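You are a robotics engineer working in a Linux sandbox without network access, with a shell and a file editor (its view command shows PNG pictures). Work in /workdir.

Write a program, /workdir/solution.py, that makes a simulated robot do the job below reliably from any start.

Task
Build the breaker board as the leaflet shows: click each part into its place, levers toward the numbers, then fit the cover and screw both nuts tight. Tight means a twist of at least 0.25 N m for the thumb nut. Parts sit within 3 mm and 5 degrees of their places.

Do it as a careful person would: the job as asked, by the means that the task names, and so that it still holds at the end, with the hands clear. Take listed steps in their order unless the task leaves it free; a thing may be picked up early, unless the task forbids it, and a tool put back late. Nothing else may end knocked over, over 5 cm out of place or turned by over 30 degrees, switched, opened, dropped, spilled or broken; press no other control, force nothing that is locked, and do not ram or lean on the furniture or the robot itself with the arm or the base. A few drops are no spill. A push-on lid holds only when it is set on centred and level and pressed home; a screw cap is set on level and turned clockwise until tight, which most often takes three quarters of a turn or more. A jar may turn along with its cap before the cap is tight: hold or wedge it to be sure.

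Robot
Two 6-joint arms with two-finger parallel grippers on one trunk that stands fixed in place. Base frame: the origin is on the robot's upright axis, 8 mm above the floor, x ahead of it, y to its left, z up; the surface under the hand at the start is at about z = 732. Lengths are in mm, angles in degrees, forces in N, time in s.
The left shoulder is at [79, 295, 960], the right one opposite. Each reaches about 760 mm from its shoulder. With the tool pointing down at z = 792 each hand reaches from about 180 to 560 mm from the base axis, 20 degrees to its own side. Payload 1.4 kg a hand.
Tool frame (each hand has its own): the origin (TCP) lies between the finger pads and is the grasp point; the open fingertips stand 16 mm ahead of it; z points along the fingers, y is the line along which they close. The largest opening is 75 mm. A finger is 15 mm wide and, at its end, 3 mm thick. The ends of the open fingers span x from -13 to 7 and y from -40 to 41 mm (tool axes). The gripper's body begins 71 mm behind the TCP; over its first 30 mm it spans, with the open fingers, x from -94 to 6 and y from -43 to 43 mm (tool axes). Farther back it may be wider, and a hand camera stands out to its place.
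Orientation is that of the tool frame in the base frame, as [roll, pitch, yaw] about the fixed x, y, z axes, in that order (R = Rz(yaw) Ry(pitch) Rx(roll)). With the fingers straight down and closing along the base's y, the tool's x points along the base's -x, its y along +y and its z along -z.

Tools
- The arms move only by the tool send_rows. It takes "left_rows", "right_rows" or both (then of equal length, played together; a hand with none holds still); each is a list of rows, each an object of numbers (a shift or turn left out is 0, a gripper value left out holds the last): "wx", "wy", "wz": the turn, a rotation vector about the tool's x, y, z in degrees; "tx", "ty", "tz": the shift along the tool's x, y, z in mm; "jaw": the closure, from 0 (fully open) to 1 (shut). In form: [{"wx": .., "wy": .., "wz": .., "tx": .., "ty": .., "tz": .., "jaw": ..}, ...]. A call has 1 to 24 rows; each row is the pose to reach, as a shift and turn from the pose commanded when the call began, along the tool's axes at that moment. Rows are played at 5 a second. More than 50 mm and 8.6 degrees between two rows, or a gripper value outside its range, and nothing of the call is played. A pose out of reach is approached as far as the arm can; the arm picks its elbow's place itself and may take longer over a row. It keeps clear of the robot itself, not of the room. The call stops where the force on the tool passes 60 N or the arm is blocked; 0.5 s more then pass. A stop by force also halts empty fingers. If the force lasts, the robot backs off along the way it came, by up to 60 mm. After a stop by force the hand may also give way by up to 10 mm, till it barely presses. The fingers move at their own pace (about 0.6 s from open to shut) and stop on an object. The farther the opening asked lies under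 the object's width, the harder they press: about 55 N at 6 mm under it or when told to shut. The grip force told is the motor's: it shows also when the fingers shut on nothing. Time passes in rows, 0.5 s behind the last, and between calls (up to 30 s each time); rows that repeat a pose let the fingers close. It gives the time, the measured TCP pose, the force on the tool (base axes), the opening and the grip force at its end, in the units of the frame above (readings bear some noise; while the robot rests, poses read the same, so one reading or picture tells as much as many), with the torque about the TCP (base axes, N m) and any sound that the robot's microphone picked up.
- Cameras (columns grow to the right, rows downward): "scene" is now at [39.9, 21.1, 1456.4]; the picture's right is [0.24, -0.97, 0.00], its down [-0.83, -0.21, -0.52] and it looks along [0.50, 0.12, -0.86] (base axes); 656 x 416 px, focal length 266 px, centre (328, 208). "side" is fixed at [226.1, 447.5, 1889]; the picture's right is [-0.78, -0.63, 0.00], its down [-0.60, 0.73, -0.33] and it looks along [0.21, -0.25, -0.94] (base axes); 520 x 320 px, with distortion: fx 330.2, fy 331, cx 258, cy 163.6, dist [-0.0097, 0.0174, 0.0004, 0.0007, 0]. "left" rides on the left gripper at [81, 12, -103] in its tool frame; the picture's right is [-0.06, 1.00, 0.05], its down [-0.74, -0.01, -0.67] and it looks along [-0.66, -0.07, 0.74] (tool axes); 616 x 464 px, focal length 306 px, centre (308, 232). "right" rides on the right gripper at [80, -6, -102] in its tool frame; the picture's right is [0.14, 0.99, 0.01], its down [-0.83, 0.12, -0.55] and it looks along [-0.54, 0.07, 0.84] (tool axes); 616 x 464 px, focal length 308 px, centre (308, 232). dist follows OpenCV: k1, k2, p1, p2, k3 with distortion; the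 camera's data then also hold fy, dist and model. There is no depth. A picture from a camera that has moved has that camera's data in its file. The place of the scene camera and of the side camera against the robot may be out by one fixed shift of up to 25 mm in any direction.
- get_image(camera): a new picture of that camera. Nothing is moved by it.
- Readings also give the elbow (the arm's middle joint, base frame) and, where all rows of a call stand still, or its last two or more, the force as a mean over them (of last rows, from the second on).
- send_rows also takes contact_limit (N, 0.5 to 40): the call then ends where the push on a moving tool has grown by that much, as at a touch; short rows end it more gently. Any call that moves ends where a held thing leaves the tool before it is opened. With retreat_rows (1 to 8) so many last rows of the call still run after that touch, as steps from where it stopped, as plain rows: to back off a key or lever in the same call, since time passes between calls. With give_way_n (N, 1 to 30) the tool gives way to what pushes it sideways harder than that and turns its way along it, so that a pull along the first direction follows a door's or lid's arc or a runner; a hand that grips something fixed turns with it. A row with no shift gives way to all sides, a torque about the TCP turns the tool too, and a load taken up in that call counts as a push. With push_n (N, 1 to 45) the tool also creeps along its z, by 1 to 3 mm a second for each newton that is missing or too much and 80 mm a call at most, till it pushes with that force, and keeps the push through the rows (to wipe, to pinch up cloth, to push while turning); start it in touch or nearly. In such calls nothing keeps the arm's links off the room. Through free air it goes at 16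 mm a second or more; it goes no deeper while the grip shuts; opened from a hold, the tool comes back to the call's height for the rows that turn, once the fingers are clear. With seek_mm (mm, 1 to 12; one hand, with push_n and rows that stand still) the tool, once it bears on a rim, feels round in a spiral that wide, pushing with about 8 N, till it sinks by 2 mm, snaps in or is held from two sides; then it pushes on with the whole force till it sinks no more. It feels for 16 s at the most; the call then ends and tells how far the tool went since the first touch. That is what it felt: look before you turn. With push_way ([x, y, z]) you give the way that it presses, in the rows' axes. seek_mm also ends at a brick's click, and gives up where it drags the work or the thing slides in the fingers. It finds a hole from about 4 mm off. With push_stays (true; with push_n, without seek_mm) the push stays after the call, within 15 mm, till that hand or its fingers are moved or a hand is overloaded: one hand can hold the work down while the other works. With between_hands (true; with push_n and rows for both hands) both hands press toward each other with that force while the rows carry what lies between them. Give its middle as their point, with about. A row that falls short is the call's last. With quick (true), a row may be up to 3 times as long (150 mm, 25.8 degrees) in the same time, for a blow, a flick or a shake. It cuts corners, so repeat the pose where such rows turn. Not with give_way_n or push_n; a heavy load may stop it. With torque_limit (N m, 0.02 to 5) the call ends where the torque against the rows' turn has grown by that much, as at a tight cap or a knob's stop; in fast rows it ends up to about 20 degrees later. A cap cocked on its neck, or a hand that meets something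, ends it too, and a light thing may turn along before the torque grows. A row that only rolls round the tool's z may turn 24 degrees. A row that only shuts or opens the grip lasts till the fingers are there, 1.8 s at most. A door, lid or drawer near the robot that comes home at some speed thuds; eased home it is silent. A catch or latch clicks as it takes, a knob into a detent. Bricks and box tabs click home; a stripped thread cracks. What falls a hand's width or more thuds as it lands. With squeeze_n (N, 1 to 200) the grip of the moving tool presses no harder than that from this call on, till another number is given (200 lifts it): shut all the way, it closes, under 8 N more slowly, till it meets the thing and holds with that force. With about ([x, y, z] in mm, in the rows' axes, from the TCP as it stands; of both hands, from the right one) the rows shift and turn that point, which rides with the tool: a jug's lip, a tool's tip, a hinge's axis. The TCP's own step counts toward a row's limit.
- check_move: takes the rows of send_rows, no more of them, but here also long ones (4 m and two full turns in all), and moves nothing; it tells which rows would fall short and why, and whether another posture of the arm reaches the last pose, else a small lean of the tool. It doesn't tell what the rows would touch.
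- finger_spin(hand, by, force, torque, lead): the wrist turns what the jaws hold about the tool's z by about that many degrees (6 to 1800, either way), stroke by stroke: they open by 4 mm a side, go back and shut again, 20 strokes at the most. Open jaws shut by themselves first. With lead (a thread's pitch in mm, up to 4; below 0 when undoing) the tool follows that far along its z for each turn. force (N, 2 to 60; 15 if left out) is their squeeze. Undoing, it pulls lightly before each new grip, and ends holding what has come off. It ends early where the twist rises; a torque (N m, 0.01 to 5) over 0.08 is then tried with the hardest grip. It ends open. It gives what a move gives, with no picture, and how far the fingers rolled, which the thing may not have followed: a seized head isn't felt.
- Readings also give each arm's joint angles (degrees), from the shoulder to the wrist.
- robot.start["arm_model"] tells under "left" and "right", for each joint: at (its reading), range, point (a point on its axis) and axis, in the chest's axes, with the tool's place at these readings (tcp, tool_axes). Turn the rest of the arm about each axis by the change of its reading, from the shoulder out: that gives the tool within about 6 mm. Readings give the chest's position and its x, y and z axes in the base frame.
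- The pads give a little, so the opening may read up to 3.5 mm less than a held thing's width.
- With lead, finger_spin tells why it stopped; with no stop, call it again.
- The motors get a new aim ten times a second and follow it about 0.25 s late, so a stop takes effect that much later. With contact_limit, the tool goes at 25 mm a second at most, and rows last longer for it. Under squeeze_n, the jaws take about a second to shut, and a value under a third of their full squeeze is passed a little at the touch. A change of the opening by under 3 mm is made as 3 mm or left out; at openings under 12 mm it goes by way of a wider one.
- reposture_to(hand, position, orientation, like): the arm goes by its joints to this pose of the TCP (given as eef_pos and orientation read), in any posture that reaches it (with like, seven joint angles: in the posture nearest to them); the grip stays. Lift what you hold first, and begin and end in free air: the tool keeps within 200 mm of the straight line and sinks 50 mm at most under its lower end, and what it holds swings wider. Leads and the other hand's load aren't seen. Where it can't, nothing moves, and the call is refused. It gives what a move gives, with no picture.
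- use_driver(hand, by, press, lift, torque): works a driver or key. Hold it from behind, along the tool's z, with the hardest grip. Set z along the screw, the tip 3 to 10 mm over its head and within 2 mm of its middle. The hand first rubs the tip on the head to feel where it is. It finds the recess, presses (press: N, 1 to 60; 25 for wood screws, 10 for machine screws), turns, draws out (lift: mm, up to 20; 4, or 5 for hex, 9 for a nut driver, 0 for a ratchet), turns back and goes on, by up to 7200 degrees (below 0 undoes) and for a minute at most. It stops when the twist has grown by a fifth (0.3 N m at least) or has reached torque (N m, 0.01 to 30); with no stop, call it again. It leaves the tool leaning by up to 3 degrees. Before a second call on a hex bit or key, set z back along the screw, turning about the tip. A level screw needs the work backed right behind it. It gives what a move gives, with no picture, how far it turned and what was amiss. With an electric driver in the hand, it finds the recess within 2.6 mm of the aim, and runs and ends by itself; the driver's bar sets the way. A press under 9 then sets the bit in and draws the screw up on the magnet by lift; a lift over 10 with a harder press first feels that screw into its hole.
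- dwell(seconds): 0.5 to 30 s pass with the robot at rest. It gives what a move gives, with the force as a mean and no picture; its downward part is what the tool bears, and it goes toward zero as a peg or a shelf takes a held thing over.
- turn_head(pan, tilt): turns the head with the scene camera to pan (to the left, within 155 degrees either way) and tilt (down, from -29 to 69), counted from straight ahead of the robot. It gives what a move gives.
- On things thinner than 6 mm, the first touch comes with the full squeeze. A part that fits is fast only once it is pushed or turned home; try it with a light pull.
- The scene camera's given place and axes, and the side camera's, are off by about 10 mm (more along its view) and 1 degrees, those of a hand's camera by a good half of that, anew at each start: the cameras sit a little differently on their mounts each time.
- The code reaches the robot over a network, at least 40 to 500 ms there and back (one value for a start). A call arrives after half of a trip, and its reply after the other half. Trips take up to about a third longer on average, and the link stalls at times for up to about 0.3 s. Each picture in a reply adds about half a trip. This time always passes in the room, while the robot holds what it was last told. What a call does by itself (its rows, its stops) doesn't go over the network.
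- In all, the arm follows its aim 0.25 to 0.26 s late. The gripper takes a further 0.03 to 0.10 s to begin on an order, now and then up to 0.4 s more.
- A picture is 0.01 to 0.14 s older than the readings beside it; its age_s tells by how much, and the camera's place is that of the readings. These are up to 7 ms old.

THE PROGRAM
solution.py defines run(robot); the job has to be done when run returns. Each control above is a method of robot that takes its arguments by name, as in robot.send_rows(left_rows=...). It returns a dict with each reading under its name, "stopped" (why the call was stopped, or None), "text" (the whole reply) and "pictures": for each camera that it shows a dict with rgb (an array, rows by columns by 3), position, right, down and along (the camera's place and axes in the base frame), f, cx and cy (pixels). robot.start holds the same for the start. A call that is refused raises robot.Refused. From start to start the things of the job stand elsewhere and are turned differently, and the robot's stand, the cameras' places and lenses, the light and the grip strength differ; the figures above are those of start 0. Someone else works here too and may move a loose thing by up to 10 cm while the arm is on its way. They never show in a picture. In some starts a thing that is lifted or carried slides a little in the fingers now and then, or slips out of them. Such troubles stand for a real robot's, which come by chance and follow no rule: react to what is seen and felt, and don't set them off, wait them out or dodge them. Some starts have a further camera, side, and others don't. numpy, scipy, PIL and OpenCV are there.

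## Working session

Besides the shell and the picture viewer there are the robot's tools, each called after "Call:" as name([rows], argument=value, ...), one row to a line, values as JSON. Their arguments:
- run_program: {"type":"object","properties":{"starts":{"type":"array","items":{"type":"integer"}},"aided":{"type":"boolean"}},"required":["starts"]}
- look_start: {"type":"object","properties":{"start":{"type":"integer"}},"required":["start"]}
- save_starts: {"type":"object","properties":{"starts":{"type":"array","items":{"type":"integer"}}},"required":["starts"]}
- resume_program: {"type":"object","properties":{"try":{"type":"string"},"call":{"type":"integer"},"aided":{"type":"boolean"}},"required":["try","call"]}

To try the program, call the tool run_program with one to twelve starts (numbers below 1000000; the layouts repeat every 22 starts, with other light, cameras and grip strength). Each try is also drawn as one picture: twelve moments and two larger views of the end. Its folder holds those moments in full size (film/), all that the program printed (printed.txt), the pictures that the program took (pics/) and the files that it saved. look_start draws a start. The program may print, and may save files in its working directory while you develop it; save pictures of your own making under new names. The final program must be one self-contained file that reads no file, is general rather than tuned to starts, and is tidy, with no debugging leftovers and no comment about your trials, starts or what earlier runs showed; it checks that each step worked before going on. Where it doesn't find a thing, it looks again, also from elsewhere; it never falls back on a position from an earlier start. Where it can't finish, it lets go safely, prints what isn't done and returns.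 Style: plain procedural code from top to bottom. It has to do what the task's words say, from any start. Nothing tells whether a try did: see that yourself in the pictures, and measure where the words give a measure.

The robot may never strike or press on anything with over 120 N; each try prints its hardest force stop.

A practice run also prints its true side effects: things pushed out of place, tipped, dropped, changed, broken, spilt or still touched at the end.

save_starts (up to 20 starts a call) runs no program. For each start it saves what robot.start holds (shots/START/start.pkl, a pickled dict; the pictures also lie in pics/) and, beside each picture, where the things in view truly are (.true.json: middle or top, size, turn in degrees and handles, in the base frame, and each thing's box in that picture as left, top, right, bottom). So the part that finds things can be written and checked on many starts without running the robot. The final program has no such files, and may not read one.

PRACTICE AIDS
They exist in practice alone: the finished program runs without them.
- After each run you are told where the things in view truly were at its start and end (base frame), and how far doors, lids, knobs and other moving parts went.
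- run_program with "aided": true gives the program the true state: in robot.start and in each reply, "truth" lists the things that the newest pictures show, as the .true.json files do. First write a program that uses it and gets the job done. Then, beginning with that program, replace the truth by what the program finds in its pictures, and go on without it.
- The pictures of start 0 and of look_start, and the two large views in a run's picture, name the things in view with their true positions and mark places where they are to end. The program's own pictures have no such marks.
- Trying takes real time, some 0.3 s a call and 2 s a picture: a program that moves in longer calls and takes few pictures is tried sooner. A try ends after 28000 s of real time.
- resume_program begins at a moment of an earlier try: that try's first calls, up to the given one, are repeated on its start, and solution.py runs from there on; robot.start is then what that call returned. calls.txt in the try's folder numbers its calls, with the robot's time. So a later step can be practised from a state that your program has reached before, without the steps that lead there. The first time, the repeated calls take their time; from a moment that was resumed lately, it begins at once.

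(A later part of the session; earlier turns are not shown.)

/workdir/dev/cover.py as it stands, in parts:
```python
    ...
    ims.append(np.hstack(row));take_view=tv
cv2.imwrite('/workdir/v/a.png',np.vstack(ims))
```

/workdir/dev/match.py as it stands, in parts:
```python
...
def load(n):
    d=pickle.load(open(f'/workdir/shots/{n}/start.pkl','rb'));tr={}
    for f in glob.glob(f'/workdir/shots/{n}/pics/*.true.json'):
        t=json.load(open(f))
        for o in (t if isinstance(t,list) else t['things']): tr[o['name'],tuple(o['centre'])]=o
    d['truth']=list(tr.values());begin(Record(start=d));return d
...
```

```bash
cd /workdir && cat src/50_motion.py src/70_handling.py
```

```text
# ---------------------------------------------------------------- moving

STIFFNESS = np.radians([78.0, 78.0, 78.0, 10.5, 10.5, 10.5])
BACKLASH = np.array([0.11, 0, 0, 0.1, 0.17, 0.08])
SAG_MOST = np.array([0.4, 1.5, 1.5, 3.0, 3.0, 1.0])
AIM_LOW, AIM_HIGH = np.array([-120, -80, -68, -87, -87, -117]), np.array([120, 115, 84, 87, 87, 117])


class Setback(Exception):
    """A step didn't go as planned."""


def read_pose(reply, hand):
    return pose(reply[hand + '_eef_pos'], Rotation.from_euler('xyz', reply[hand + '_orientation'], degrees=True).as_matrix())


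def listen(reply):
    S.snapped = S.snapped or 'snap' in reply.get('text', '').partition('heard')[2]
    if 'heard' in reply.get('text', '') and 'clock' not in reply: log('HEARD in picture')  #DEV
    return reply


def note_reply(reply):
    for hand, arm in S.arms.items():
        q = inverse(hand, read_pose(reply, hand))
        note_travel(arm, np.clip(arm.q, q - BACKLASH, q + BACKLASH))
        arm.gap = reply[hand + '_finger_gap']
        arm.force = np.array(reply[hand + '_wrist_force'])  #DEV
    S.reply = reply
    return listen(reply)


def friction(hand, q):
    """How far each joint trails its aim: the part that follows its motion, and the steady part."""
    load = weight_torques(hand, q)
    return (np.array([0.4, 1.25 + 0.13 * (max(load[1], 3) - 9), 0.9, 1.25, 1.3, 0.9]),
            np.array([0, -0.27, -0.2, 0, 0, 0]) + S.arms[hand].sag)


def straining(hand, q, force, point=(0, 0, 0)):
    """How far the joints' aims must lie ahead for the tool to bear on a point of its frame with a force."""
    force = forward(hand, q)[:3, :3].T @ force
    slopes = adjoint(inv(pose(point))) @ jacobian(hand, q)
    return np.degrees(slopes[:3].T @ force) / 1000 / STIFFNESS


def realign(hand):
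    """Makes the arm's aim known again after a move was cut short."""
    S.arms[hand].aim = read_pose(S.reply, hand)
    with suppress(S.robot.Refused):
        note_reply(S.robot.reposture_to(hand=hand, position=S.reply[hand + '_eef_pos'],
                                        orientation=S.reply[hand + '_orientation'], like=S.reply[hand + '_joint angles']))


def play(aims, gaps=None, rest=2, **options):
    """Plays rows of joint aims for one hand or both, then some rows of rest; long steps are divided."""
    poses = {hand: [S.arms[hand].aim] for hand in aims}
    for i in range(max(len(rows) for rows in aims.values()) + rest):
        steps = {hand: (poses[hand][-1], forward(hand, rows[min(i, len(rows) - 1)].clip(AIM_LOW, AIM_HIGH)))
                 for hand, rows in aims.items()}
        changes = [twist(inv(A) @ B) for A, B in steps.values()]
        longest = max(max(size(change[:3]) / 49, size(change[3:]) / 8.4) for change in changes)
        parts = 1 + int(longest / (3 if options.get('quick') else 1))
        for hand, (A, B) in steps.items():
            poses[hand] += [between(A, B, (k + 1) / parts) for k in range(parts)]
    for first in range(1, len(poses[hand]), 24):
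        rows = {}
        for hand in aims:
            back, jaw = inv(S.arms[hand].aim), {'jaw': float(1 - gaps[hand] / 75)} if gaps else {}
            rows[hand + '_rows'] = [dict(zip(('tx', 'ty', 'tz', 'wx', 'wy', 'wz'), twist(back @ T).round(6).tolist()), **jaw)
                                    for T in poses[hand][first:first + 24]]
        reply = note_reply(S.robot.send_rows(**rows, **options))
        if reply['stopped'] or 'out of reach' in reply['text']:
            log('CUT', brief(reply))  #DEV
            for hand in HANDS:
                realign(hand)
            raise Setback('a move was cut short')
        for hand in aims:
            S.arms[hand].aim = poses[hand][first:first + 24][-1]
    return reply


def lead(hand, path):
    """Aims that run ahead of a path of joint angles by what friction holds back."""
    path = np.array([S.arms[hand].q, *path])
    aims = []
    for i in range(1, len(path)):
        drag, sag = friction(hand, path[i])
        way = path[min(i + 1, len(path) - 1)] - path[max(0, min(i - 1, len(path) - 3))]
        aims.append(path[i] + sag + drag * np.clip(way / 0.08, -1, 1))
    return aims


def line(hand, start, end, step):
    change = twist(inv(start) @ end)
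    count = 1 + int(max(size(change[:3]) / step, size(change[3:]) / min(7, step / 3)))
    return [joints_for(hand, between(start, end, (i + 1) / count)) for i in range(count)]


def swing(start, end):
    count = 1 + int(np.abs(end - start).max() / 6)
    return list(np.linspace(start, end, count + 1)[1:])


def glide(hand, T, step=15.0, gap=None):
    play({hand: lead(hand, line(hand, tool_of(hand), T, step))}, None if gap is None else {hand: gap})


def relax(hand):
    """Sets the aim where the arm rests, so that it strains against nothing."""
    arm = S.arms[hand]
    start, end = inverse(hand, arm.aim), arm.q + friction(hand, arm.q)[1]
    play({hand: swing(start, end)})


def settle(hand, T, within=1.0, point=(0, 0, 8), upward=2.0, turning=1.0, drop=0.0, tries=6):
    """Brings a point of the tool to its place in the pose T, moving as few joints as will do. With a drop
    it stops that much higher, where the shoulder alone will bring it down. Gives the number of moves."""
    arm = S.arms[hand]
    level = adjoint(inv(pose(point, T[:3, :3].T)))
    if drop:
        arc = level @ jacobian(hand, arm.q)[:, 1]
        level[:2] -= np.outer(arc[:2] / arc[2], level[2])
    level /= np.array([within, within, upward, 1.3, 1.3, turning])[:, None]
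    choices = np.array(list(np.ndindex((2,) * 6))[1:], bool)
    for attempt in range(tries):
        miss = level @ twist(inv(tool_of(hand)) @ T) + [0, 0, drop / upward, 0, 0, 0]
        log('  settle', np.round(miss, 1), arm.sag)  #DEV
        if max(size(miss[:2]), *np.abs(miss[2:])) < 1:
            return attempt
        slopes, steps = level @ jacobian(hand, arm.q), np.zeros(choices.shape)
        for step, moving in zip(steps, choices):
            step[moving] = np.linalg.lstsq(slopes[:, moving], miss, rcond=None)[0]
        scatter = (size(slopes.T) * size(inv(jacobian(hand, arm.q)) * [1.2, 1.2, 1.2, 0.1, 0.1, 0.1])) ** 2
        step = steps[np.argmin(size(steps @ slopes.T - miss) ** 2 + 0.1 * choices @ scatter)]
        goal = arm.q + step
        drag, sag = friction(hand, goal)
        play({hand: [goal + sag + np.sign(step) * (drag - 0.05)]})
        log('  stepped', step, goal - arm.q)  #DEV
        arm.sag = np.clip(arm.sag + np.where(step != 0, 0.3 * np.clip(goal - arm.q, -1.5, 1.5), 0), -SAG_MOST, SAG_MOST)
    return tries


def bear_down(hand, depth, point, aside=None):
    """Lowers the tool by the shoulder alone, while the wrist may draw it aside."""
    arm = S.arms[hand]
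    slopes = adjoint(inv(pose(point, tool_of(hand)[:3, :3].T))) @ jacobian(hand, arm.q)
    drag, sag = friction(hand, arm.q)
    down = np.eye(6)[1] * (drag[1] - depth / slopes[2, 1])
    if aside is None:
        aims = np.linspace(np.eye(6)[1] * drag[1], down, 2 + int(depth / 4))[1:]
    else:
        step = np.r_[0, 0, 0, np.linalg.solve(slopes[[0, 1, 5], 3:], aside)]
        step += drag * np.clip(2.5 * step / np.abs(step).max(), -1, 1)
        aims = np.linspace(down + 0.3 * step, down + step, 8)
    play({hand: list(arm.q + sag + aims)})


def press(hand, T, force, point):
    """Moves toward the tool pose T while a point of the tool's frame bears on something with a force."""
    path = line(hand, tool_of(hand), T, 6)
    play({hand: [aim + straining(hand, q, force, point) for aim, q in zip(lead(hand, path), path)]})


def set_jaws(hand, gap, squeeze=200):
    note_reply(S.robot.send_rows(**{hand + '_rows': [{'jaw': float(1 - gap / 75)}]}, squeeze_n=squeeze))
    return S.arms[hand].gap
# ---------------------------------------------------------------- carrying things

def load_of(hand):
    return next((thing for thing in S.things if thing.parent == hand), None)


def raised(hand, T, height=CARRY_HEIGHT):
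    """The tool pose T, lifted till the gripper and its load are this high over the table."""
    middles, radii = gripper_balls(hand, 60.0)
    lowest, load = (carry(T, middles)[:, 2] - radii).min(), load_of(hand)
    if load:
        lowest = min(lowest, outline(load, T @ load.place.value)[:, 2].min())
    return shift(0, 0, max(0, table_z() + height - lowest)) @ T


def go(hand, T, gap=None):
    """Goes up, over all things and down to the tool pose T."""
    start, end = raised(hand, tool_of(hand)), raised(hand, T)
    across = [raised(hand, true_tool(hand, q)) for q in swing(joints_for(hand, start), joints_for(hand, end))]
    path = line(hand, tool_of(hand), start, 22) + [joints_for(hand, step) for step in across] + line(hand, end, T, 18)
    play({hand: lead(hand, path)}, None if gap is None else {hand: gap})


def park(hand):
    frames = links(hand, S.arms[hand].q)
    if min(frames[k][1, 3] * SIDE[hand] for k in (3, 6)) < 310:
        go(hand, tool_down((290, 380 * SIDE[hand], table_z() + 230), 20 * SIDE[hand]))


def travel(hand, T, gap=None):
    park(OTHER[hand])
    go(hand, T, gap)


def sight(hand, thing, needed=True):
    """Makes sure that a loose thing is still where it was."""
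    view = look(hand, [thing], 1)
    if not view.found and (needed or well_in_sight(view, thing)):
        S.doubted.append(thing)
        raise Setback(f"the {thing.kind} isn't where it was")
    return view


def check_facing(view, thing):
    """Makes sure from close up which way round a module is."""
    worths = []
    for _ in range(2 * (thing.kind in MODULES)):
        fit = match_thing(view, thing)
        worths.append(fit.match + paint_score(view, thing, fit.T)[0] if fit else 0)
        thing.place.value = thing.place.value @ rot(2, 180)
    if worths and worths[1] > worths[0] + 0.15:
        leave(thing, pose_of(thing) @ rot(2, 180), 2, 2)
        raise Setback(f'the {thing.kind} is the other way round')


def reach_round(hand, thing, grip):
    """Lowers the open fingers on both sides of a thing."""
    grips = grips_of(thing)

    def over(height):
        return shift(0, 0, height) @ pose_of(thing) @ grips.tools[grip]

    alike = np.abs((grips.tools - grips.tools[grip]) * [1, 1, 1, 0.03]).max((1, 2)) < 0.2
    thing.tried = thing.tried + 3 * np.outer(np.array(HANDS) == hand, alike)
    go(hand, raised(hand, over(0)), opening_for(grips.widths[grip]))
    sight(hand, thing, needed=False)
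    hover = outline(thing)[:, 2].max() - over(0)[2, 3] + 28
    glide(hand, over(hover))
    check_facing(sight(hand, thing), thing)
    settle(hand, over(hover), 3, upward=6, turning=2.5, tries=3)
    glide(hand, over(8), 8)
    look(hand, [thing], 0)
    settle(hand, over(0), 1.5, upward=3, turning=1.5, drop=7, tries=4)
    bear_down(hand, tool_of(hand)[2, 3] - over(0)[2, 3], (0, 0, 8))
    relax(hand)
    log('  round', thing.kind, twist(inv(over(0)) @ tool_of(hand)))  #DEV


def pinch(hand, thing, grip):
    width = grips_of(thing).widths[grip]
    gap = set_jaws(hand, 0)
    log('  pinch', thing.kind, width, gap)  #DEV
    if not -5 < gap - width < 2.5:
        S.doubted.append(thing)
        raise Setback(f"the fingers didn't get the {thing.kind}")


def take(hand, thing, grip):
    """Shuts the fingers, which draws the thing square between them."""
    pinch(hand, thing, grip)
    tool = grips_of(thing).tools[grip]
    miss = twist(inv(tool_of(hand)) @ pose_of(thing) @ tool) * [1, 0, 1, 0, 1, 0]
    assign(thing, hand, nudge(miss) @ inv(tool), spread(tool, [1.5, 0.7, 1.5, 1.5, 2, 1.5]))
    thing.grip, thing.fast = grip, False


def watch_load(hand, needed=False):
    """Sees how the load sits in the fingers now: as before, slid, or as before but poorly lit."""
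    load = load_of(hand)
    if S.arms[hand].gap < grips_of(load).widths[load.grip] - 6:
        raise Setback(f'the {load.kind} slipped')
    view = look(hand, landmarks=0)
    creep, slide = (spread(inv(load.place.value), doubts) for doubts in ([0.2, 0.1, 0.2, 0.2, 0.4, 0.2], [4, 0.5, 4, 1, 8, 1]))
    for doubt, least in ((creep, 0.43), (slide, 0.43), (-slide, 0.33)):
        add_doubt(load.place, doubt)
        if track(view, load, least):
            return view
    if needed:
        raise Setback(f"the {load.kind} can't be made out in the fingers")
    return view


def pick(hand, thing, grip):
    park(OTHER[hand])
    reach_round(hand, thing, grip)
    thing.origin = pose_of(thing)
    take(hand, thing, grip)
    glide(hand, raised(hand, tool_of(hand)), 18)
    watch_load(hand)
    log('  held', twist(thing.place.value @ grips_of(thing).tools[grip]))  #DEV


def laid(thing, T):
    """The pose on the table in which a thing comes to rest from the pose T."""
    rest = rest_of(thing, T)
    A = T @ inv(rest)
    return shift(*carry(T, thing.shape.middle * S.scale)[:2], 0) @ rot(2, bearing(A[:2, 0] + [A[1, 1], -A[0, 1]])) @ rest


def leave(thing, T, along, turning):
    T = laid(thing, T)
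    assign(thing, 'table', T, level_doubt(thing, T, along, turning))


def let_go(hand, width):
    relax(hand)
    set_jaws(hand, opening_for(width))


def withdraw(hand, thing, gap=None):
    """Lifts the hand off a thing and sees how it was left."""
    glide(hand, shift(0, 0, 45) @ tool_of(hand))
    found = gap is None and look(hand, [thing], 1).found
    glide(hand, raised(hand, tool_of(hand)), 25, gap)
    if not found:
        sight(hand, thing)


def put_down(hand, spot):
    thing = load_of(hand)

    def over(height):
        return shift(0, 0, table_z() + height) @ laid(thing, spot) @ inv(thing.place.value)

    travel(hand, raised(hand, over(0)))
    watch_load(hand)
    glide(hand, over(12))
    look(hand, [thing], 1)
    middle = carry(thing.place.value, thing.shape.middle * S.scale)
    settle(hand, over(0), 4, middle, upward=5, turning=3, drop=10, tries=2)
    bear_down(hand, outline(thing)[:, 2].min() - table_z() + 3, middle)
    let_go(hand, S.arms[hand].gap)
    leave(thing, pose_of(thing), 3, 3)
    withdraw(hand, thing)


def draw(thing, grips, end):
    """Draws a large thing over the table with one hand or both."""
    for hand in HANDS:
        park(hand)
    for hand, grip in grips.items():
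        reach_round(hand, thing, grip)
    for hand, grip in grips.items():
        pinch(hand, thing, grip)
    stops = [pose_of(thing)] + slide_path(thing, pose_of(thing), end)
    holds = {hand: inv(stops[0]) @ tool_of(hand) for hand in grips}
    path = [shift(0, 0, 2) @ between(A, B, part) for A, B in zip(stops, stops[1:]) for part in (0.5, 1)]
    try:
        play({hand: lead(hand, [joints_for(hand, T @ hold) for T in path]) for hand, hold in holds.items()})
    finally:
        poses = [tool_of(hand) @ inv(hold) for hand, hold in holds.items()]
        leave(thing, between(poses[0], poses[-1], 0.5), 5, 3)
    for hand, grip in grips.items():
        let_go(hand, grips_of(thing).widths[grip])
    for hand in grips:
        glide(hand, raised(hand, tool_of(hand), CARRY_HEIGHT + 20))
    for hand in grips:
        sight(hand, thing)


def set_tips_on(hand, thing, hold, tip):
    """Sets the shut fingertips on a thing, with the tool at this pose in the thing's frame."""
    def over(height):
        return shift(0, 0, height) @ pose_of(thing) @ hold

    travel(hand, raised(hand, over(0)), 75)
    sight(hand, thing, needed=False)
    glide(hand, over(55))
    sight(hand, thing)
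    glide(hand, over(14), 8, 0)
    look(hand, [thing], 0)
    settle(hand, over(0), 2, tip, upward=5, turning=4, drop=12, tries=4)
    bear_down(hand, tool_of(hand)[2, 3] - over(0)[2, 3] + 8, tip)
    press(hand, tool_of(hand), (0, 0, -4), tip)


def rake(hand, thing, hold, tip, way):
    """Draws a thing along with the shut fingertips."""
    set_tips_on(hand, thing, hold, tip)
    leave(thing, pose(way) @ pose_of(thing), 10, 12)
    press(hand, pose(way) @ tool_of(hand), 2 * unit(way) - (0, 0, 5), tip)
    withdraw(hand, thing, 75)


def pass_over(giver, seats):
    """Hands a bar to the other hand, which takes it by its flanks."""
    thing, taker = load_of(giver), OTHER[giver]
    grips, held = grips_of(thing), inv(thing.place.value)
    cost, grip, meeting = plan_passing(thing, seats)
    log('  meeting', cost, grip)  #DEV
    if np.isinf(cost):
        raise Setback(f"the hands can't meet at the {thing.kind}")

    def before(distance):
        return pose_of(thing) @ grips.tools[grip] @ shift(0, 0, -distance)

    travel(giver, shift(0, 90 * SIDE[giver], 0) @ meeting @ held @ shift(0, 0, -30))
    go(taker, shift(0, 50 * SIDE[taker], 0) @ meeting @ grips.tools[grip] @ shift(0, 0, -60), opening_for(grips.widths[grip]))
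    glide(giver, meeting @ held)
    settle(giver, meeting @ held, 8, upward=8, turning=3, tries=1)
    relax(giver)
    watch_load(giver)
    for distance, within in ((60, 8), (30, 2), (0, 1.5)):
        glide(taker, before(distance), 10)
        track(look(taker, landmarks=0), thing, 0.25)
        if distance < 60:
            settle(taker, before(distance), within, upward=within, turning=1.5, tries=4)
    relax(taker)
    take(taker, thing, grip)
    let_go(giver, S.arms[giver].gap)
    glide(giver, tool_of(giver) @ shift(0, 0, -50), 10)
    glide(giver, shift(0, 60 * SIDE[giver], 0) @ tool_of(giver), 30)
    park(giver)
    watch_load(taker)
    log('  held', twist(thing.place.value @ grips.tools[grip]))  #DEV
```

```bash
cd /workdir/runs/039_start232307 && grep -c get_image calls.txt; ls pics/*.png | sed 's/pics\///' | sort -n | awk '{printf "%s ",$1}' | tail -c 400; echo; cat pics/999_right.json
```

```text
652
t.png 2038_left.png 2040_left.png 2042_left.png 2044_right.png 2046_right.png 2048_right.png 2050_right.png 2052_right.png 2054_right.png 2056_right.png 2058_right.png 2060_left.png 2062_left.png 2064_left.png 2066_left.png 2068_left.png 2070_left.png 2072_left.png 2074_left.png 2076_right.png 2078_right.png 2080_right.png 2082_right.png 2084_right.png 2086_right.png 2088_right.png 2090_right.png 
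{"position": [497.8, -386.2, 1007.7], "right": [0.9993, -0.0349, -0.007], "down": [-0.0165, -0.6277, 0.7783], "along": [-0.0316, -0.7776, -0.628], "f": 281.3, "cx": 308.0, "cy": 232.0, "age_s": 0.078}
```

```bash
cd /workdir && cat src/60_planning.py src/78_survey.py
```

```text
# ---------------------------------------------------------------- choosing grips and places

WORK_LOW, WORK_HIGH = np.array([-80, -35, -50, -78, -68, -110]), np.array([80, 100, 76, 80, 68, 110])
CARRY_HEIGHT, CELL, GRID = 108.0, 4.0, (450, 300)
REGRIP_COST = 7.0


def gripper_balls(hand, gaps):
    """Middles (one set for each opening) and radii of balls that fill a gripper, its wrist and its camera."""
    balls = []
    for z, back, thick in ((14.5, -8, 3), (9, -13, 4.2), (3, -18, 5.2), (-4, -24, 6.5), (-12, -31, 8.2),
                           (-21, -40, 12), (-32, -56, 16.5), (-46, -90, 21)):
        for x in np.linspace(back + thick / 2, 7 - thick / 2, 2 + int((7 - back - thick) / max(thick, 11))):
            balls += [(x, k * thick / 2, z, thick / 2, k) for k in (-1, 1)]
    balls += [(x, y, -71, 21, 0) for x in (-78, -55, -33, -10) for y in (-29, 0, 29)]
    balls += [(-44, 0, -110, 34, 0), (-44, 0, -165, 52, 0)]
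    balls.append((*carry(S.arms[hand].mount.value, np.array([0, 0, -11.0])), 21, 0))
    balls = np.array(balls)
    return balls[:, :3] + np.multiply.outer(np.asarray(gaps) / 2, balls[:, 4:] * [0, 1, 0]), balls[:, 3]


def blocks_of(shape, T):
    thick = (shape.high - shape.low).min(1) > 2
    return [(inv(T @ pose((low + high) / 2)), (high - low) / 2)
            for low, high in zip(shape.low[thick] * S.scale, shape.high[thick] * S.scale)]


def obstacles(*without):
    return [block for thing in known_things() if thing.parent not in HANDS and thing not in without
            for block in blocks_of(thing.shape, pose_of(thing))]


def clearance(middles, radii, blocks):
    """How far each set of balls stays from the blocks."""
    least = np.full(len(middles), 99.0)
    for back, half in blocks:
        near = size(carry(back, middles[:, 0])) < size(half) + 240
        out = np.abs(carry(back, middles[near])) - half
        least[near] = np.minimum(least[near], (size(np.maximum(out, 0)) - radii).min(1))
    return least


def tightness(room):
    return np.where(room > 1, 16 * np.exp(-np.maximum(room, 0) / 4), np.inf)


def opening_for(width):
    return np.minimum(width + 20, 75)


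def grip_families(kind):
    """Where a thing can be pinched: the point, the turn that lays y along the closing line, width, cost and use."""
    across_x, across_y, across_z = rot(2, 90), np.eye(4), rot(0, 90)
    if kind in MODULES:
        w = MODULES[kind][1]
        return ([((0, 0, 56), across_y, 45, 0, 'fit')]
                + [((k * w, 0, 58.5), across_y, 45, 0.5 + 2 * k ** 2, 'fit') for k in (0, 0.4, -0.4, 0.65, -0.65)]
                + [((0, y, z), across_x, 2 * w, cost, 'move')
                   for y, z, cost in ((0, 42, 0), (0, 56, 1), (-28, 35, 2), (28, 35, 2))]
                + [((x, y, 22), across_z, 44, 2, 'move') for x in (0.4 * w, -0.4 * w) for y in (-35, 35)])
    if kind in BARS:
        return ([((x, 0, 18), across_y, 11.4, abs(x) / 6, 'fit') for x in (0, -7, 7)]
                + [((x, y, 14), across_z, BAR_TOP, abs(x) / 25, 'pass') for x in (0, -23, 23) for y in (-4, 4)])
    if kind == 'nut':
        return [((0, 0, z), rot(2, angle), NUT_WIDTH, 0, 'fit') for angle in range(0, 180, 15) for z in (10, 11.5)]
    if kind == 'cover':
        return ([((0, 36.8, 61.5), across_y, 12.7, 0, 'fit')]
                + [((x, 36.8, 61.5), across_y, 12.7, 0, 'move') for x in (-32, 32)]
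                + [((x, RAIL_Y, 45), across_x, 29, 1, 'move') for x in (-135.5, 135.5)]
                + [((x, -55.3, 45), across_y, 39.4, 1 + abs(x) / 100, 'move') for x in (-85, -45, 0, 45, 85)])
    return [((x, RAIL_Y, 44), rot(2, angle), 11, 0, 'move') for x in (-STUD_X, STUD_X) for angle in range(0, 180, 15)]


def grips_of(thing):
    """All grips on a kind of thing, as tool poses in its frame."""
    key = 'bar' if thing.kind in BARS else thing.kind
    if key not in S.grips:
        rows = [(pose(np.multiply(point, S.scale)) @ across @ rot(2, flip) @ rot(1, angle) @ shift(0, 0, -8),
                 width * S.scale, cost, use) for point, across, width, cost, use in grip_families(thing.kind)
                for flip in (0, 180) for angle in np.arange(0, 360, 7.5)]
        tools, widths, costs, uses = (np.array(column) for column in zip(*rows))
        middles, radii = gripper_balls('left', opening_for(widths))
        room = clearance(carry(tools, middles), radii, blocks_of(thing.shape, np.eye(4)))
        keep = room > 0.5
        S.grips[key] = Record(tools=tools[keep], widths=widths[keep], uses=uses[keep], costs=(costs + 3 * ramp(room, 4, 0))[keep])
    return S.grips[key]


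def body_room(hand, tools):
    """How far the gripper stays from the robot's own stand and shoulder."""
    balls = np.array([(-10, 38, -15, 62), (-10, -38, -15, 62), (-58, 0, -68, 102), (94, 0, -122, 47.0)])
    middles = carry(tools, balls[:, :3])
    stand = size(np.maximum(np.abs(middles) - (127, 410, 833), 0))
    shoulder = size((middles - SHOULDER[hand])[..., :2]) - 25
    return (np.minimum(stand, shoulder) - balls[:, 3]).min(-1)


def posture_cost(hand, tools):
    q, room = inverse(hand, tools), body_room(hand, tools)
    margin = np.minimum(q - WORK_LOW, WORK_HIGH - q)
    cost = ramp(margin, 18, 0) ** 2 @ [2, 2, 2, 1, 2, 1.5] + 6 * ramp(q[..., 2], 15, -50) ** 2 + 5 * ramp(room, 55, 22) ** 2
    wrist = tools[..., :3, 3] - tools[..., :3, :3] @ np.array(TOOL)
    clear = (size((wrist - SHOULDER[hand])[..., :2]) > 170) & (wrist[..., 0] > 150) & (room > 22)
    return np.where((margin.min(-1) > 0) & clear, cost, np.inf)


def reach_cost(hand, tools):
    """The cost of the postures at tool poses and above them."""
    return posture_cost(hand, tools) + 0.2 * posture_cost(hand, shift(0, 0, 90) @ tools)


def table_cost(hand, tools, widths):
    middles, radii = gripper_balls(hand, opening_for(widths))
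    room = (middles * tools[:, None, 2, :3]).sum(2) + tools[:, 2, 3:] - radii - table_z()
    tips, rest = room[:, radii < 3].min(1), room[:, radii > 5].min(1)
    upright = (tips > -0.5) & (np.abs(tools[:, 2, 1]) < 0.6) & (tools[:, 2, 2] < -0.3)
    return np.where(upright, 2 * ramp(tips, 2, -1) + 0.5 * tightness(rest) + 2 * (1 + tools[:, 2, 2]), np.inf)


def crowding_cost(hand, tools, widths, blocks):
    middles, radii = gripper_balls(hand, opening_for(widths))
    return tightness(clearance(carry(tools, middles), radii, blocks))


def grip_costs(thing, T, blocks, before=0.0):
    """For both hands, the cost of each grip on the thing at the pose T, added to a cost before."""
    grips = grips_of(thing)
    tools, costs = T @ grips.tools, np.zeros((2, len(grips.costs))) + grips.costs / 2 + before
    for hand, cost in zip(HANDS, costs):
        cost += reach_cost(hand, tools)
        live = np.isfinite(cost)
        cost[live] += table_cost(hand, tools[live], grips.widths[live])
        live = np.isfinite(cost)
        cost[live] += crowding_cost(hand, tools[live], grips.widths[live], blocks)
    return costs


def resting_poses(kind):
    """The ways a thing can lie on the table, with its middle over the origin; upright comes first."""
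    turns = [np.eye(4)]
    if kind in MODULES:
        turns += [rot(1, 90), rot(1, -90), rot(0, 90), rot(0, -90)] + [rot(1, 180)] * (kind == 'blanking module')
    if kind in BARS:
        turns += [rot(0, 90), rot(0, -90)]
    shape = S.shapes[kind]
    return [shift(0, 0, np.ptp(carry(T, shape.box)[:, 2]) * S.scale / 2) @ T @ pose(-shape.middle * S.scale) for T in turns]


def rest_of(thing, T):
    return max(resting_poses(thing.kind), key=lambda rest: rest[2, :3] @ T[2, :3])


def cells(points):
    return points[..., :2] / CELL + [0, GRID[0] / 2]


def outline(thing, T=None):
    return carry(pose_of(thing) if T is None else T, thing.shape.box * S.scale)


def room_map(*without, lane=1):
    """The distance from each cell of the table to the nearest thing or to the lane that is kept free."""
    free = 1 - lane * S.lane
    for thing in known_things():
        if thing.parent not in HANDS and thing not in without:
            fill(free, cells(outline(thing)), 0)
    return cv2.distanceTransform(free, cv2.DIST_L2, 5) * CELL


def learn_ground():
    """The table is known to lie between the things that stand on it."""
    inside = np.zeros(GRID, np.uint8)
    fill(inside, cells(np.concatenate([outline(thing) for thing in known_things()])), 1)
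    S.ground = CELL * (cv2.distanceTransform(inside, cv2.DIST_L2, 5) - cv2.distanceTransform(1 - inside, cv2.DIST_L2, 5))


def footprint(thing, rest):
    """Points in the thing's frame that cover the table under it in a resting pose."""
    half = outline(thing, rest).max(0)
    xs, ys = (np.linspace(-reach, reach, 2 + int(reach / 12)) for reach in half[:2])
    return carry(inv(rest), np.array([(x, y, 0) for x in xs for y in ys]))


def free_spots(thing):
    """For each resting pose: poses on free table, and their costs."""
    room, groups = room_map(thing), []
    rows, columns = np.nonzero((room > 20) & (S.ground > 4) & (np.arange(GRID[1]) * CELL < 620))
    for rest in resting_poses(thing.kind)[:3] if len(rows) else ():
        chosen = S.random.integers(0, len(rows), 6000)
        spots = rot(2, S.random.uniform(-180, 180, len(chosen)))
        spots[:, :3, 3] = np.c_[columns[chosen] * CELL, (rows[chosen] - GRID[0] / 2) * CELL, np.full(len(chosen), table_z())]
        under = cells(carry(spots @ rest, footprint(thing, rest)))
        inside = sample(S.ground, under)
        costs = (tightness((sample(room, under).min(1) - 8) / 2.5) + size(spots[:, :2, 3] - middle_of(thing)[:2]) / 400
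                 + np.where(inside.min(1) > -0.3 * size(thing.shape.box[0] - thing.shape.middle) - 8,
                            3 * ramp(inside.min(1), 5, -25), np.inf))
        keep = np.flatnonzero(np.isfinite(costs))[:1500]
        groups.append((shift(0, 0, table_z()) @ rest, spots[keep] @ rest, costs[keep]))
    return groups


def rough_costs(thing, costs, rest, spots):
    """The least cost of any of the rated grips at each spot, other things left aside."""
    grips, least = grips_of(thing), np.full(len(spots), np.inf)
    for hand, cost in zip(HANDS, costs):
        cost = cost + table_cost(hand, rest @ grips.tools, grips.widths)
        for i in np.argsort(cost)[:16]:
            if np.isfinite(cost[i]):
                least = np.minimum(least, cost[i] + reach_cost(hand, spots @ grips.tools[i]))
    return least


def slide_path(thing, start, end):
    """Poses along which a thing is drawn over the table: it turns only once it is well on its way."""
    middle = pose(thing.shape.middle * S.scale)
    return [pose(between(start @ middle, end @ middle, part)[:3, 3], between(start, end, part ** 2)[:3, :3]) @ inv(middle)
            for part in np.linspace(0, 1, 13)[1:]]


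def slide_costs(thing, spot, picks, blocks, room):
    path = np.array(slide_path(thing, pose_of(thing), spot))
    touching = (sample(room, cells(carry(path, footprint(thing, resting_poses(thing.kind)[0])))) < 5).any(1)
    costs = grip_costs(thing, spot, blocks, picks) + 12 * touching.sum()
    for T in path[2:-1:3]:
        costs = np.maximum(costs, grip_costs(thing, T, blocks, np.where(np.isfinite(costs), picks, np.inf)))
    return costs


def as_plan(thing, costs, spot=None, extra=0.0):
    side, grip = np.unravel_index(costs.argmin(), costs.shape)
    return Record(thing=thing, hand=HANDS[side], grip=grip, spot=spot, cost=costs.min() + extra)


def plan_move(thing, goal, direct=True):
    """The next grip, and the spot to set the thing down at unless the grip serves the goal at once."""
    blocks = obstacles(thing)
    picks = grip_costs(thing, pose_of(thing), blocks, thing.tried)
    best = as_plan(thing, picks + goal, extra=0 if direct else np.inf)
    if best.cost < picks.min() + goal.min() + REGRIP_COST or np.isinf(picks.min()):
        return best
    groups, room = free_spots(thing), room_map(thing)
    if not groups:
        return best
    spots, costs = (np.concatenate([group[k] for group in groups]) for k in (1, 2))
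    there = np.concatenate([rough_costs(thing, picks, *group[:2]) for group in groups])
    for _ in range(3):
        onward = costs + REGRIP_COST + np.concatenate([rough_costs(thing, goal, *group[:2]) for group in groups])
        for i in np.argsort(there + onward)[:120]:
            if there[i] + onward[i] < best.cost - 1.5:
                move = (slide_costs(thing, spots[i], picks, blocks, room) if thing.kind == 'cover'
                        else grip_costs(thing, spots[i], blocks, picks))
                plan = as_plan(thing, move, spots[i], costs[i] + REGRIP_COST + grip_costs(thing, spots[i], blocks, goal).min())
                best = min(best, plan, key=lambda option: option.cost)
        if best.cost < picks.min() + onward.min() + REGRIP_COST + 6 or np.isinf(onward.min(initial=np.inf)):
            break
        varied = np.argsort(onward + S.random.uniform(0, 12, len(onward)))[:30]
        goal = np.min([grip_costs(thing, spots[i], blocks, onward[i]) for i in varied], 0)
    return best


def plan_rake(thing, without):
    """A way to draw a thing to where it can be gripped, with the shut fingertips on its far edge or in its window."""
    T, blocks, room = pose_of(thing), obstacles(thing, *without), room_map(thing, *without, lane=0)
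    under, moves = carry(T, footprint(thing, rest_of(thing, T))), []
    for way in (far * rot(2, angle)[:3, 0] for far in (45, 80, 120, 170) for angle in range(0, 360, 20)):
        path = cells(under + np.linspace(way * 20 / size(way), way, 8)[:, None])
        if sample(room, path).min() > 10 and sample(S.ground, path)[-1].mean() > 8:
            moves.append((grip_costs(thing, pose(way) @ T, blocks).min() + size(way) / 50, way))
    tools, ends = S.turns[S.turns[:, 2, 2] < -0.4], corners((-5.8, -2.9, 16), (7, 2.9, 16))
    shares = np.exp(-carry(tools, ends)[..., 2] / 2.5)
    tips, best = shares @ ends / shares.sum(1, keepdims=True), Record(cost=np.inf)
    for hand, (cost, way) in product(HANDS, sorted(moves, key=lambda move: move[0])[:16]):
        reach = 1 / np.abs(T[:3, :3].T @ unit(way) / (thing.shape.box[-1] - thing.shape.middle) / S.scale).max()
        place = middle_of(thing) - unit(way) * (3 + (NUT_WIDTH * S.scale / 2 if thing.kind == 'nut' else reach))
        place[2] = outline(thing)[:, 2].max()
        if thing.kind == 'cover':
            window = corners((-108, RAIL_Y - 11, COVER_TOP - 3), (108, RAIL_Y + 11, COVER_TOP - 3))
            place = min(carry(T, window * S.scale), key=lambda corner: size(corner - SHOULDER[hand]))
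        placed = tools.copy()
        placed[:, :3, 3] = place - carry(tools, tips[:, None])[:, 0]
        costs = cost + 3 + 3 * tools[:, 2, 2] + 8 * np.cross(tools[:, :3, 2], unit(way))[:, 2] ** 2
        costs += np.max([posture_cost(hand, pose(part * way) @ placed) for part in (0, 0.5, 1)], 0)
        live = np.argsort(costs)[:150]
        middles, radii = gripper_balls(hand, 0.0)
        balls, radii = carry(placed[live], middles[radii > 5]), radii[radii > 5]
        costs = (costs[live] + tightness((balls[..., 2] - radii).min(1) - table_z() - 5)
< truncated lines 287-303 >
...=lambda option: option[0])[1]


def over_seat(kind, seat, place):
    """A part's pose on its way to a seat, at a place measured from there. A module leans away from its neighbour."""
    return pose(seat[:3, 3] + place, turn((0, 5 * (kind in MODULES), 0)) @ seat[:3, :3])


def fit_costs(thing, seats):
    """The cost of each grip for putting the thing into the best of these seats, with the plate at its station.
    The shut fingers should keep off the neighbours. A nut is let go before it is quite down."""
    grips, options = grips_of(thing), []
    lean = np.degrees(np.arccos(np.clip(-grips.tools[:, 2, 2], -1, 1)))
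    usable = np.where((grips.uses == 'fit') & (lean < 40), (lean / 25) ** 4, np.inf)
    parts = [block for part in fitted_parts() for block in blocks_of(part.shape, S.station @ part.place.value)]
    middles, radii = gripper_balls('left', grips.widths - 8)
    for seat in seats:
        down = S.station @ shift(0, 0, 3 * (thing.kind == 'nut')) @ seat
        above = S.station @ over_seat(thing.kind, seat, (0, 0, CARRY_HEIGHT - seat[2, 3]))
        costs = usable + 0.1 * np.array([posture_cost(hand, above @ grips.tools) for hand in HANDS])
        if thing.kind in MODULES:
            costs += 6 * ramp(clearance(carry(down @ grips.tools, middles), radii, parts), 2, -3)
        options.append(grip_costs(thing, down, parts + blocks_of(S.plate.shape, S.station), costs))
    return np.min(options, 0)


def meeting_costs(hand, tool):
    """For each way to turn a thing where the hands meet, the cost of having this tool pose on it."""
    tools = shift(370, 0, table_z() + 175) @ S.turns @ tool
    wrist, costs = -tools[:, :3, :3] @ np.array(TOOL), np.full(len(tools), np.inf)
    apart = (wrist[:, 1] * SIDE[hand] > 50) & (wrist[:, 2] > -10)
    costs[apart] = posture_cost(hand, tools[apart]) + 0.3 * posture_cost(hand, tools[apart] @ shift(0, 0, -55))
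    return costs + 8 * ramp(wrist[:, 1] * SIDE[hand], 120, 60) + 8 * ramp(wrist[:, 2], 70, -10)


def passing_pairs(thing):
    """Grips to give and to take a bar by; for each pair, how near the grippers come and what meeting costs each giver."""
    grips = grips_of(thing)
    if S.pairs is None:
        giving = np.flatnonzero((grips.uses == 'pass') & (grips.tools[:, 1, 2] * grips.tools[:, 1, 3] < -5))
        taking = np.flatnonzero((grips.uses == 'fit') & (grips.tools[:, 2, 2] < -0.85))
        middles, radii = gripper_balls('left', opening_for(grips.widths) + 6)
        balls = carry(grips.tools, middles)
        room = np.array([[(cdist(balls[a], balls[b]) - radii - radii[:, None]).min() for b in taking] for a in giving])
        meeting = []
        for giver in HANDS:
            takes = np.array([meeting_costs(OTHER[giver], tool) for tool in grips.tools[taking]])
            meeting.append([(takes + meeting_costs(giver, tool)).min(1) for tool in grips.tools[giving]])
        S.pairs = giving, taking, tightness(room), np.array(meeting)
    return S.pairs


def plan_passing(thing, seats):
    """The cost, the other hand's grip and the pose of a bar that is to change hands."""
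    giving, taking, near, _ = passing_pairs(thing)
    taker = OTHER[thing.parent]
    takes = fit_costs(thing, seats)[HANDS.index(taker), taking] + near[list(giving).index(thing.grip)]
    costs = np.array([meeting_costs(taker, tool) for tool in grips_of(thing).tools[taking]])
    costs += takes[:, None] + meeting_costs(thing.parent, inv(thing.place.value))
    grip, way = np.unravel_index(costs.argmin(), costs.shape)
    return costs.min(), taking[grip], shift(370, 0, table_z() + 175) @ S.turns[way]


def goal_costs(thing, seats):
    """As fit_costs, but a bar may also get there by way of the other hand."""
    costs = fit_costs(thing, seats)
    if thing.kind in BARS:
        giving, taking, near, meeting = passing_pairs(thing)
        costs[:, giving] = (near + 0.5 * meeting + costs[::-1, None, taking]).min(2) + 2
    return costs


def plan_next(thing, seats, direct=True, waiting=()):
    """The next move on a thing's way to a seat. Where no grip gets at it, it is raked, or a neighbour goes first."""
    best, middle = plan_move(thing, goal_costs(thing, seats), direct), middle_of(thing)[:2]
    least = np.inf if np.isinf(best.cost) else grip_costs(thing, pose_of(thing), obstacles(thing), thing.tried).min()
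    if least < 14:
        return best
    way = np.linspace(middle, middle + 130 * unit(SHOULDER[HANDS[int(middle[1] < 0)]][:2] - middle), 8)
    others = [other for other in known_things() if other.parent == 'table' and other not in (thing, S.plate, *waiting)]
    others.sort(key=lambda other: cdist(way, carry(pose_of(other), other.shape.edges[:, :3] * S.scale)[:, :2]).min())
    blocker = None
    for count in range(min(len(others), 3) + 1 if len(waiting) < 3 else 1):
        extra = sum(30 if other.kind == 'cover' else 9 for other in others[:count])
        gripped = grip_costs(thing, pose_of(thing), obstacles(thing, *others[:count]), thing.tried).min() if count else np.inf
        raked = plan_rake(thing, others[:count]) if min(gripped, least - extra) > 14 else Record(cost=np.inf)
        if extra + min(gripped, raked.cost + 8) < least:
            least = extra + min(gripped, raked.cost + 8)
            best, blocker = (best, others[count - 1]) if count else (raked, None)
    if blocker:
        lane = S.lane
        S.lane = cv2.line(lane.copy(), *(tuple(cell) for cell in cells(way[::7]).astype(int).tolist()), 1, int(130 / CELL))
        aside = plan_next(blocker, seats_of(blocker.kind), False, (thing, *waiting))
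        S.lane, best = lane, aside if np.isfinite(aside.cost) else best
    return best


def lane_of(drag):
    """The cells that the plate and the low parts of the grippers sweep, and those between it and the robot."""
    lane = np.zeros(GRID, np.uint8)
    fill(lane, cells(outline(S.plate, shift(-130, 0, 0) @ drag.path[-1])), 1)
    for T in [pose_of(S.plate)] + drag.path:
        fill(lane, cells(outline(S.plate, T)), 1)
        for hand, grip in drag.grips.items():
            middles, radii = gripper_balls(hand, 30.0)
            middles = carry(T @ grips_of(S.plate).tools[grip], middles)
            fill(lane, cells(middles[middles[:, 2] - radii < table_z() + 84]), 1)
    return cv2.dilate(lane, cv2.getStructuringElement(cv2.MORPH_ELLIPSE, (7, 7)))


def things_in(lane):
    def crosses(thing):
        own = np.zeros(GRID, np.uint8)
        fill(own, cells(outline(thing)), 1)
        return (own & lane).any()
    return [thing for thing in known_things() if thing.parent == 'table' and thing is not S.plate and crosses(thing)]


def work_cost(T):
    """How awkward the plate's far ends are for the hands when it has the pose T."""
    along = T[:3, 0] * np.sign(T[1, 0])
    ends = [(hand, T[:3, 3] - 105 * S.scale * SIDE[hand] * along + [0, 0, 72], bearing(-SIDE[hand] * along)) for hand in HANDS]
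    return sum(min(posture_cost(hand, tool_down(place, heading, 22)), 12) for hand, place, heading in ends)


def plan_drag():
    """Where both hands are to draw the plate by its studs, so that each of them reaches all of its slots."""
    start, grips, drags = pose_of(S.plate), grips_of(S.plate), []
    sides = np.sign(grips.tools[:, 0, 3] * start[1, 0]) * [[1], [-1]]
    picks = grip_costs(S.plate, start, [], np.where(sides > 0, 0, np.inf))
    picks += np.minimum(grip_costs(S.plate, start, obstacles(S.plate)), 20)
    for x in (330, 355, 380, 405, 430):
        for y in (-50, -25, 0, 25, 50):
            for heading in (-10, 0, 10):
                end = shift(x, y, table_z()) @ rot(2, heading + 90 * np.sign(start[1, 0]))
                costs = grip_costs(S.plate, end, [], picks)
                drag = Record(path=slide_path(S.plate, start, end), grips=dict(zip(HANDS, costs.argmin(1))))
                crossed = things_in(lane_of(drag))
                drag.cost = (0.3 * costs.min(1).sum() + 2.5 * work_cost(end) + abs(heading) / 20
                             + 30 * ramp(sample(S.ground, cells(end[None, :3, 3]))[0], 60, 15)
                             + sum(12 if thing.kind == 'cover' else 2 for thing in crossed))
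                drags.append(drag)
    return min(drags, key=lambda drag: drag.cost)
# ---------------------------------------------------------------- keeping track of the table

KIT = ('plate', 'main switch', 'earth leakage unit', 'surge arrester', 'geyser breaker', 'plug breaker', 'plug breaker',
       'stove breaker', 'neutral bar', 'earth bar', 'cover', 'light breaker', 'light breaker', 'blanking module', 'nut', 'nut')
ROUNDS = ((0, ((300, 100, 380), (560, 100, 490), (640, 60, 380), (440, 280, 380),
               (740, 330, 380), (640, 400, 510), (580, 570, 380), (280, 470, 380))),
          (-30, ((220, 120, 350), (450, 0, 350), (700, 130, 350), (540, 330, 350),
                 (700, 560, 350), (420, 620, 350), (300, 340, 350), (160, 520, 350))))


def view_of(hand, place, distance=370.0, aside=0.0):
    """Takes a picture that looks down on a place of the table, past the hand's fingers; from farther off where it must."""
    mount = S.arms[hand].mount.value
    grids = np.meshgrid(np.arange(-60, 61, 15), np.arange(-25, 41, 5), np.arange(-90, 181, 30))
    turns, tilts, extras = (grid.ravel() for grid in grids)
    tools = rot(2, bearing(place - SHOULDER[hand][:2]) + turns) @ rot(1, 180 - tilts)
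    rays = tools[:, :3, :3] @ mount[:3, :3] @ unit(np.array([0, -0.3, 1]))
    tools[:, :3, 3] = np.r_[place, table_z()] - rays * (distance + extras[:, None]) - tools[:, :3, :3] @ mount[:3, 3]
    costs = posture_cost(hand, tools) + np.abs(tilts) / 8 + np.abs(turns - aside) / 15 + np.abs(extras) / 30
    costs[(tools[:, 2, 3] < table_z() + CARRY_HEIGHT + 20) | (tools[:, 0, 3] > 580)] = np.inf
    if np.isfinite(costs.min()):
        travel(hand, tools[costs.argmin()], 75)
    return take_view(hand)


def lost_things():
    return [thing for thing in S.things if thing.parent is None]


def board_shape():
    """The plate and all that is fitted to it as one shape."""
    solids = list(S.plate.shape.solids)
    for part in fitted_parts():
        place = np.r_[np.repeat(part.place.value[:3, 3] / S.scale, 2), 0]
        solids += [(paint, *(numbers + place)) for paint, *numbers in part.shape.solids]
    return make_shape(solids, 5.0)


def find_seated(views, thing):
    """Tells whether a lost part lies in a place of its kind on the plate; one that rests on the rims counts as loose."""
    for view, (kind, x) in product(views, STEPS):
        if kind == thing.kind and S.plate.parent and not part_at(kind, x):
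            revisit(view)
            assign(thing, S.plate, seats_of(kind, x)[0], 4 * SEAT_DOUBT + np.diag([0, 0, 9, 0, 0, 0]))
            fit = match_thing(view, thing)
            if convincing(fit) and fit.count > 30 and fit.match + 0.5 * paint_score(view, thing, fit.T)[0] > 1:
                learn_fit(seen_from(view, thing), fit, 0.4)
                thing.fast = thing.fast or kind == 'cover'
                if thing.place.value[2, 3] > seats_of(kind, x)[0][2, 3] + heights_of(kind)[1] and not thing.fast:
                    assign(thing, 'table', inv(pose_of('table')) @ pose_of(thing), 4 * SEAT_DOUBT)
                return True
            thing.parent = None
    return False


def search(views, least=1.0, leaning=False):
    postures, bare = {hand: arm.q for hand, arm in S.arms.items()}, S.plate.shape
    for view in S.first_views:
        view.fits[:] = [(thing, fit) for thing, fit in view.fits if thing not in lost_things()]
    for thing in lost_things():
        if thing is S.plate:
            S.shapes['plate'] = S.plate.shape = board_shape()
        found = S.ground is not None and find_seated(views, thing) or discover(views, thing, least, leaning)
        S.shapes['plate'] = S.plate.shape = bare
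        if found and S.ground is None:
            solve_afresh(S.first_views)
        for view in views:
            view.maps.clear()
    for hand, q in postures.items():
        note_travel(S.arms[hand], q)


def survey(aside, places):
    """Pictures of the whole table, each hand taking its own side, a little differently each time."""
    views = []
    for hand in HANDS:
        for x, y, distance in places + S.random.uniform(-15, 15, np.shape(places)):
            views.append(view_of(hand, np.array([x, y * SIDE[hand]]), distance, aside * SIDE[hand]))
            learn_mount(views[-1])
            review(views[-1])
    if S.ground is None:
        S.first_views += [Record(hand=view.hand, q=view.q, fits=view.fits) for view in views]
    return views


def review(view):
    """Follows the things in a picture, and gives up the places of small loose ones that plainly aren't there."""
    for thing, T in sorted(things_in_sight(view), key=lambda item: size(item[1][:3, 3]) + 400 * (item[0].kind == 'nut')):
        if size(T[:3, 3]) < 520 and not track(view, thing) and thing.parent == 'table' and thing.kind not in LARGE:
            if well_in_sight(view, thing) and getattr(match_thing(view, thing), 'match', 1) < 0.4:
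                thing.parent = None
    view.maps.clear()


def find_all(near=()):
    """Looks for the things whose places aren't known: near these places first, then all over the table."""
    views = []
    for place in near:
        for distance, aside in ((370, 0), (320, 45), (320, -45)):
            if lost_things():
                views.append(view_of(HANDS[int(place[1] < 0)], place[:2], distance, aside))
                review(views[-1])
                search(views[-1:], 1.12)
    search(views, 1.12, leaning=True)
    search(views)
    for aside, places in ROUNDS:
        if lost_things():
            views += survey(aside, places)
            search(views, 1.1)
    for least, leaning in ((1.0, False), (1.0, True), (0.9, False)):
        search(views, least, leaning)
    log('FOUND', [t.kind for t in lost_things()])  #DEV
    if lost_things():
        raise Setback("can't find the " + ', the '.join(thing.kind for thing in lost_things()))
    return True


def free_hands():
    """Takes the empty hands off everything, then sets down what a hand still holds."""
    for hand, arm in S.arms.items():
        thing = load_of(hand)
        if thing and arm.gap < 4:
            leave(thing, pose_of(thing), 50, 90)
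            S.doubted.append(thing)
        if not load_of(hand):
            let_go(hand, arm.gap)
            if load_of(OTHER[hand]) and size(tool_of('left')[:3, 3] - tool_of('right')[:3, 3]) < 120:
                glide(hand, tool_of(hand) @ shift(0, 0, -50), 10)
        glide(hand, raised(hand, tool_of(hand)))
        realign(hand)
    for hand in HANDS:
        if load_of(hand):
            put_down(hand, spot_for(hand, load_of(hand)))


def recover():
    free_hands()
    near = [middle_of(thing) for thing in S.doubted if thing in known_things()]
    while S.doubted:
        S.doubted.pop().parent = None
    find_all(near)
```

```bash
cd /workdir && cat > dev/fin.py <<'EOF'
# fin.py RUN_startN a b step cols scale : montage of a final run's pictures by call number
import sys,glob,json,cv2,numpy as np
d='/workdir/runs/'+sys.argv[1];a,b,st,cols=map(int,sys.argv[2:6]);sc=float(sys.argv[6])
calls=[l.split() for l in open(d+'/calls.txt')];gets=[(int(c[0]),float(c[1])) for c in calls if c[3]=='get_image']
pics=sorted((f for f in glob.glob(d+'/pics/*.png') if not f.split('/')[-1].startswith('000')),key=lambda f:int(f.split('/')[-1].split('_')[0]))
ims=[]
for (n,t),f in [x for x in zip(gets,pics) if a<=x[0][0]<=b][::st]:
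    im=cv2.resize(cv2.imread(f)[::-1,::-1],None,fx=sc,fy=sc,interpolation=cv2.INTER_AREA);j=json.load(open(f[:-3]+'json'))
    cv2.putText(im,'%d %s %s'%(n,f.split('_')[-1][0],np.round(j['position']).astype(int).tolist()),(3,12),0,0.4,(0,255,255),1);ims.append(im)
H,W=ims[0].shape[:2];M=np.zeros((H*-(-len(ims)//cols),W*cols,3),np.uint8)
for k,i in enumerate(ims): M[k//cols*H:k//cols*H+H,k%cols*W:k%cols*W+W]=i
cv2.imwrite('/workdir/v/a.png',M);print(len(gets),len(pics),len(ims))
EOF
python3 dev/fin.py 039_start232307 1050 1130 1 5 0.42
```

```text
652 652 23
```

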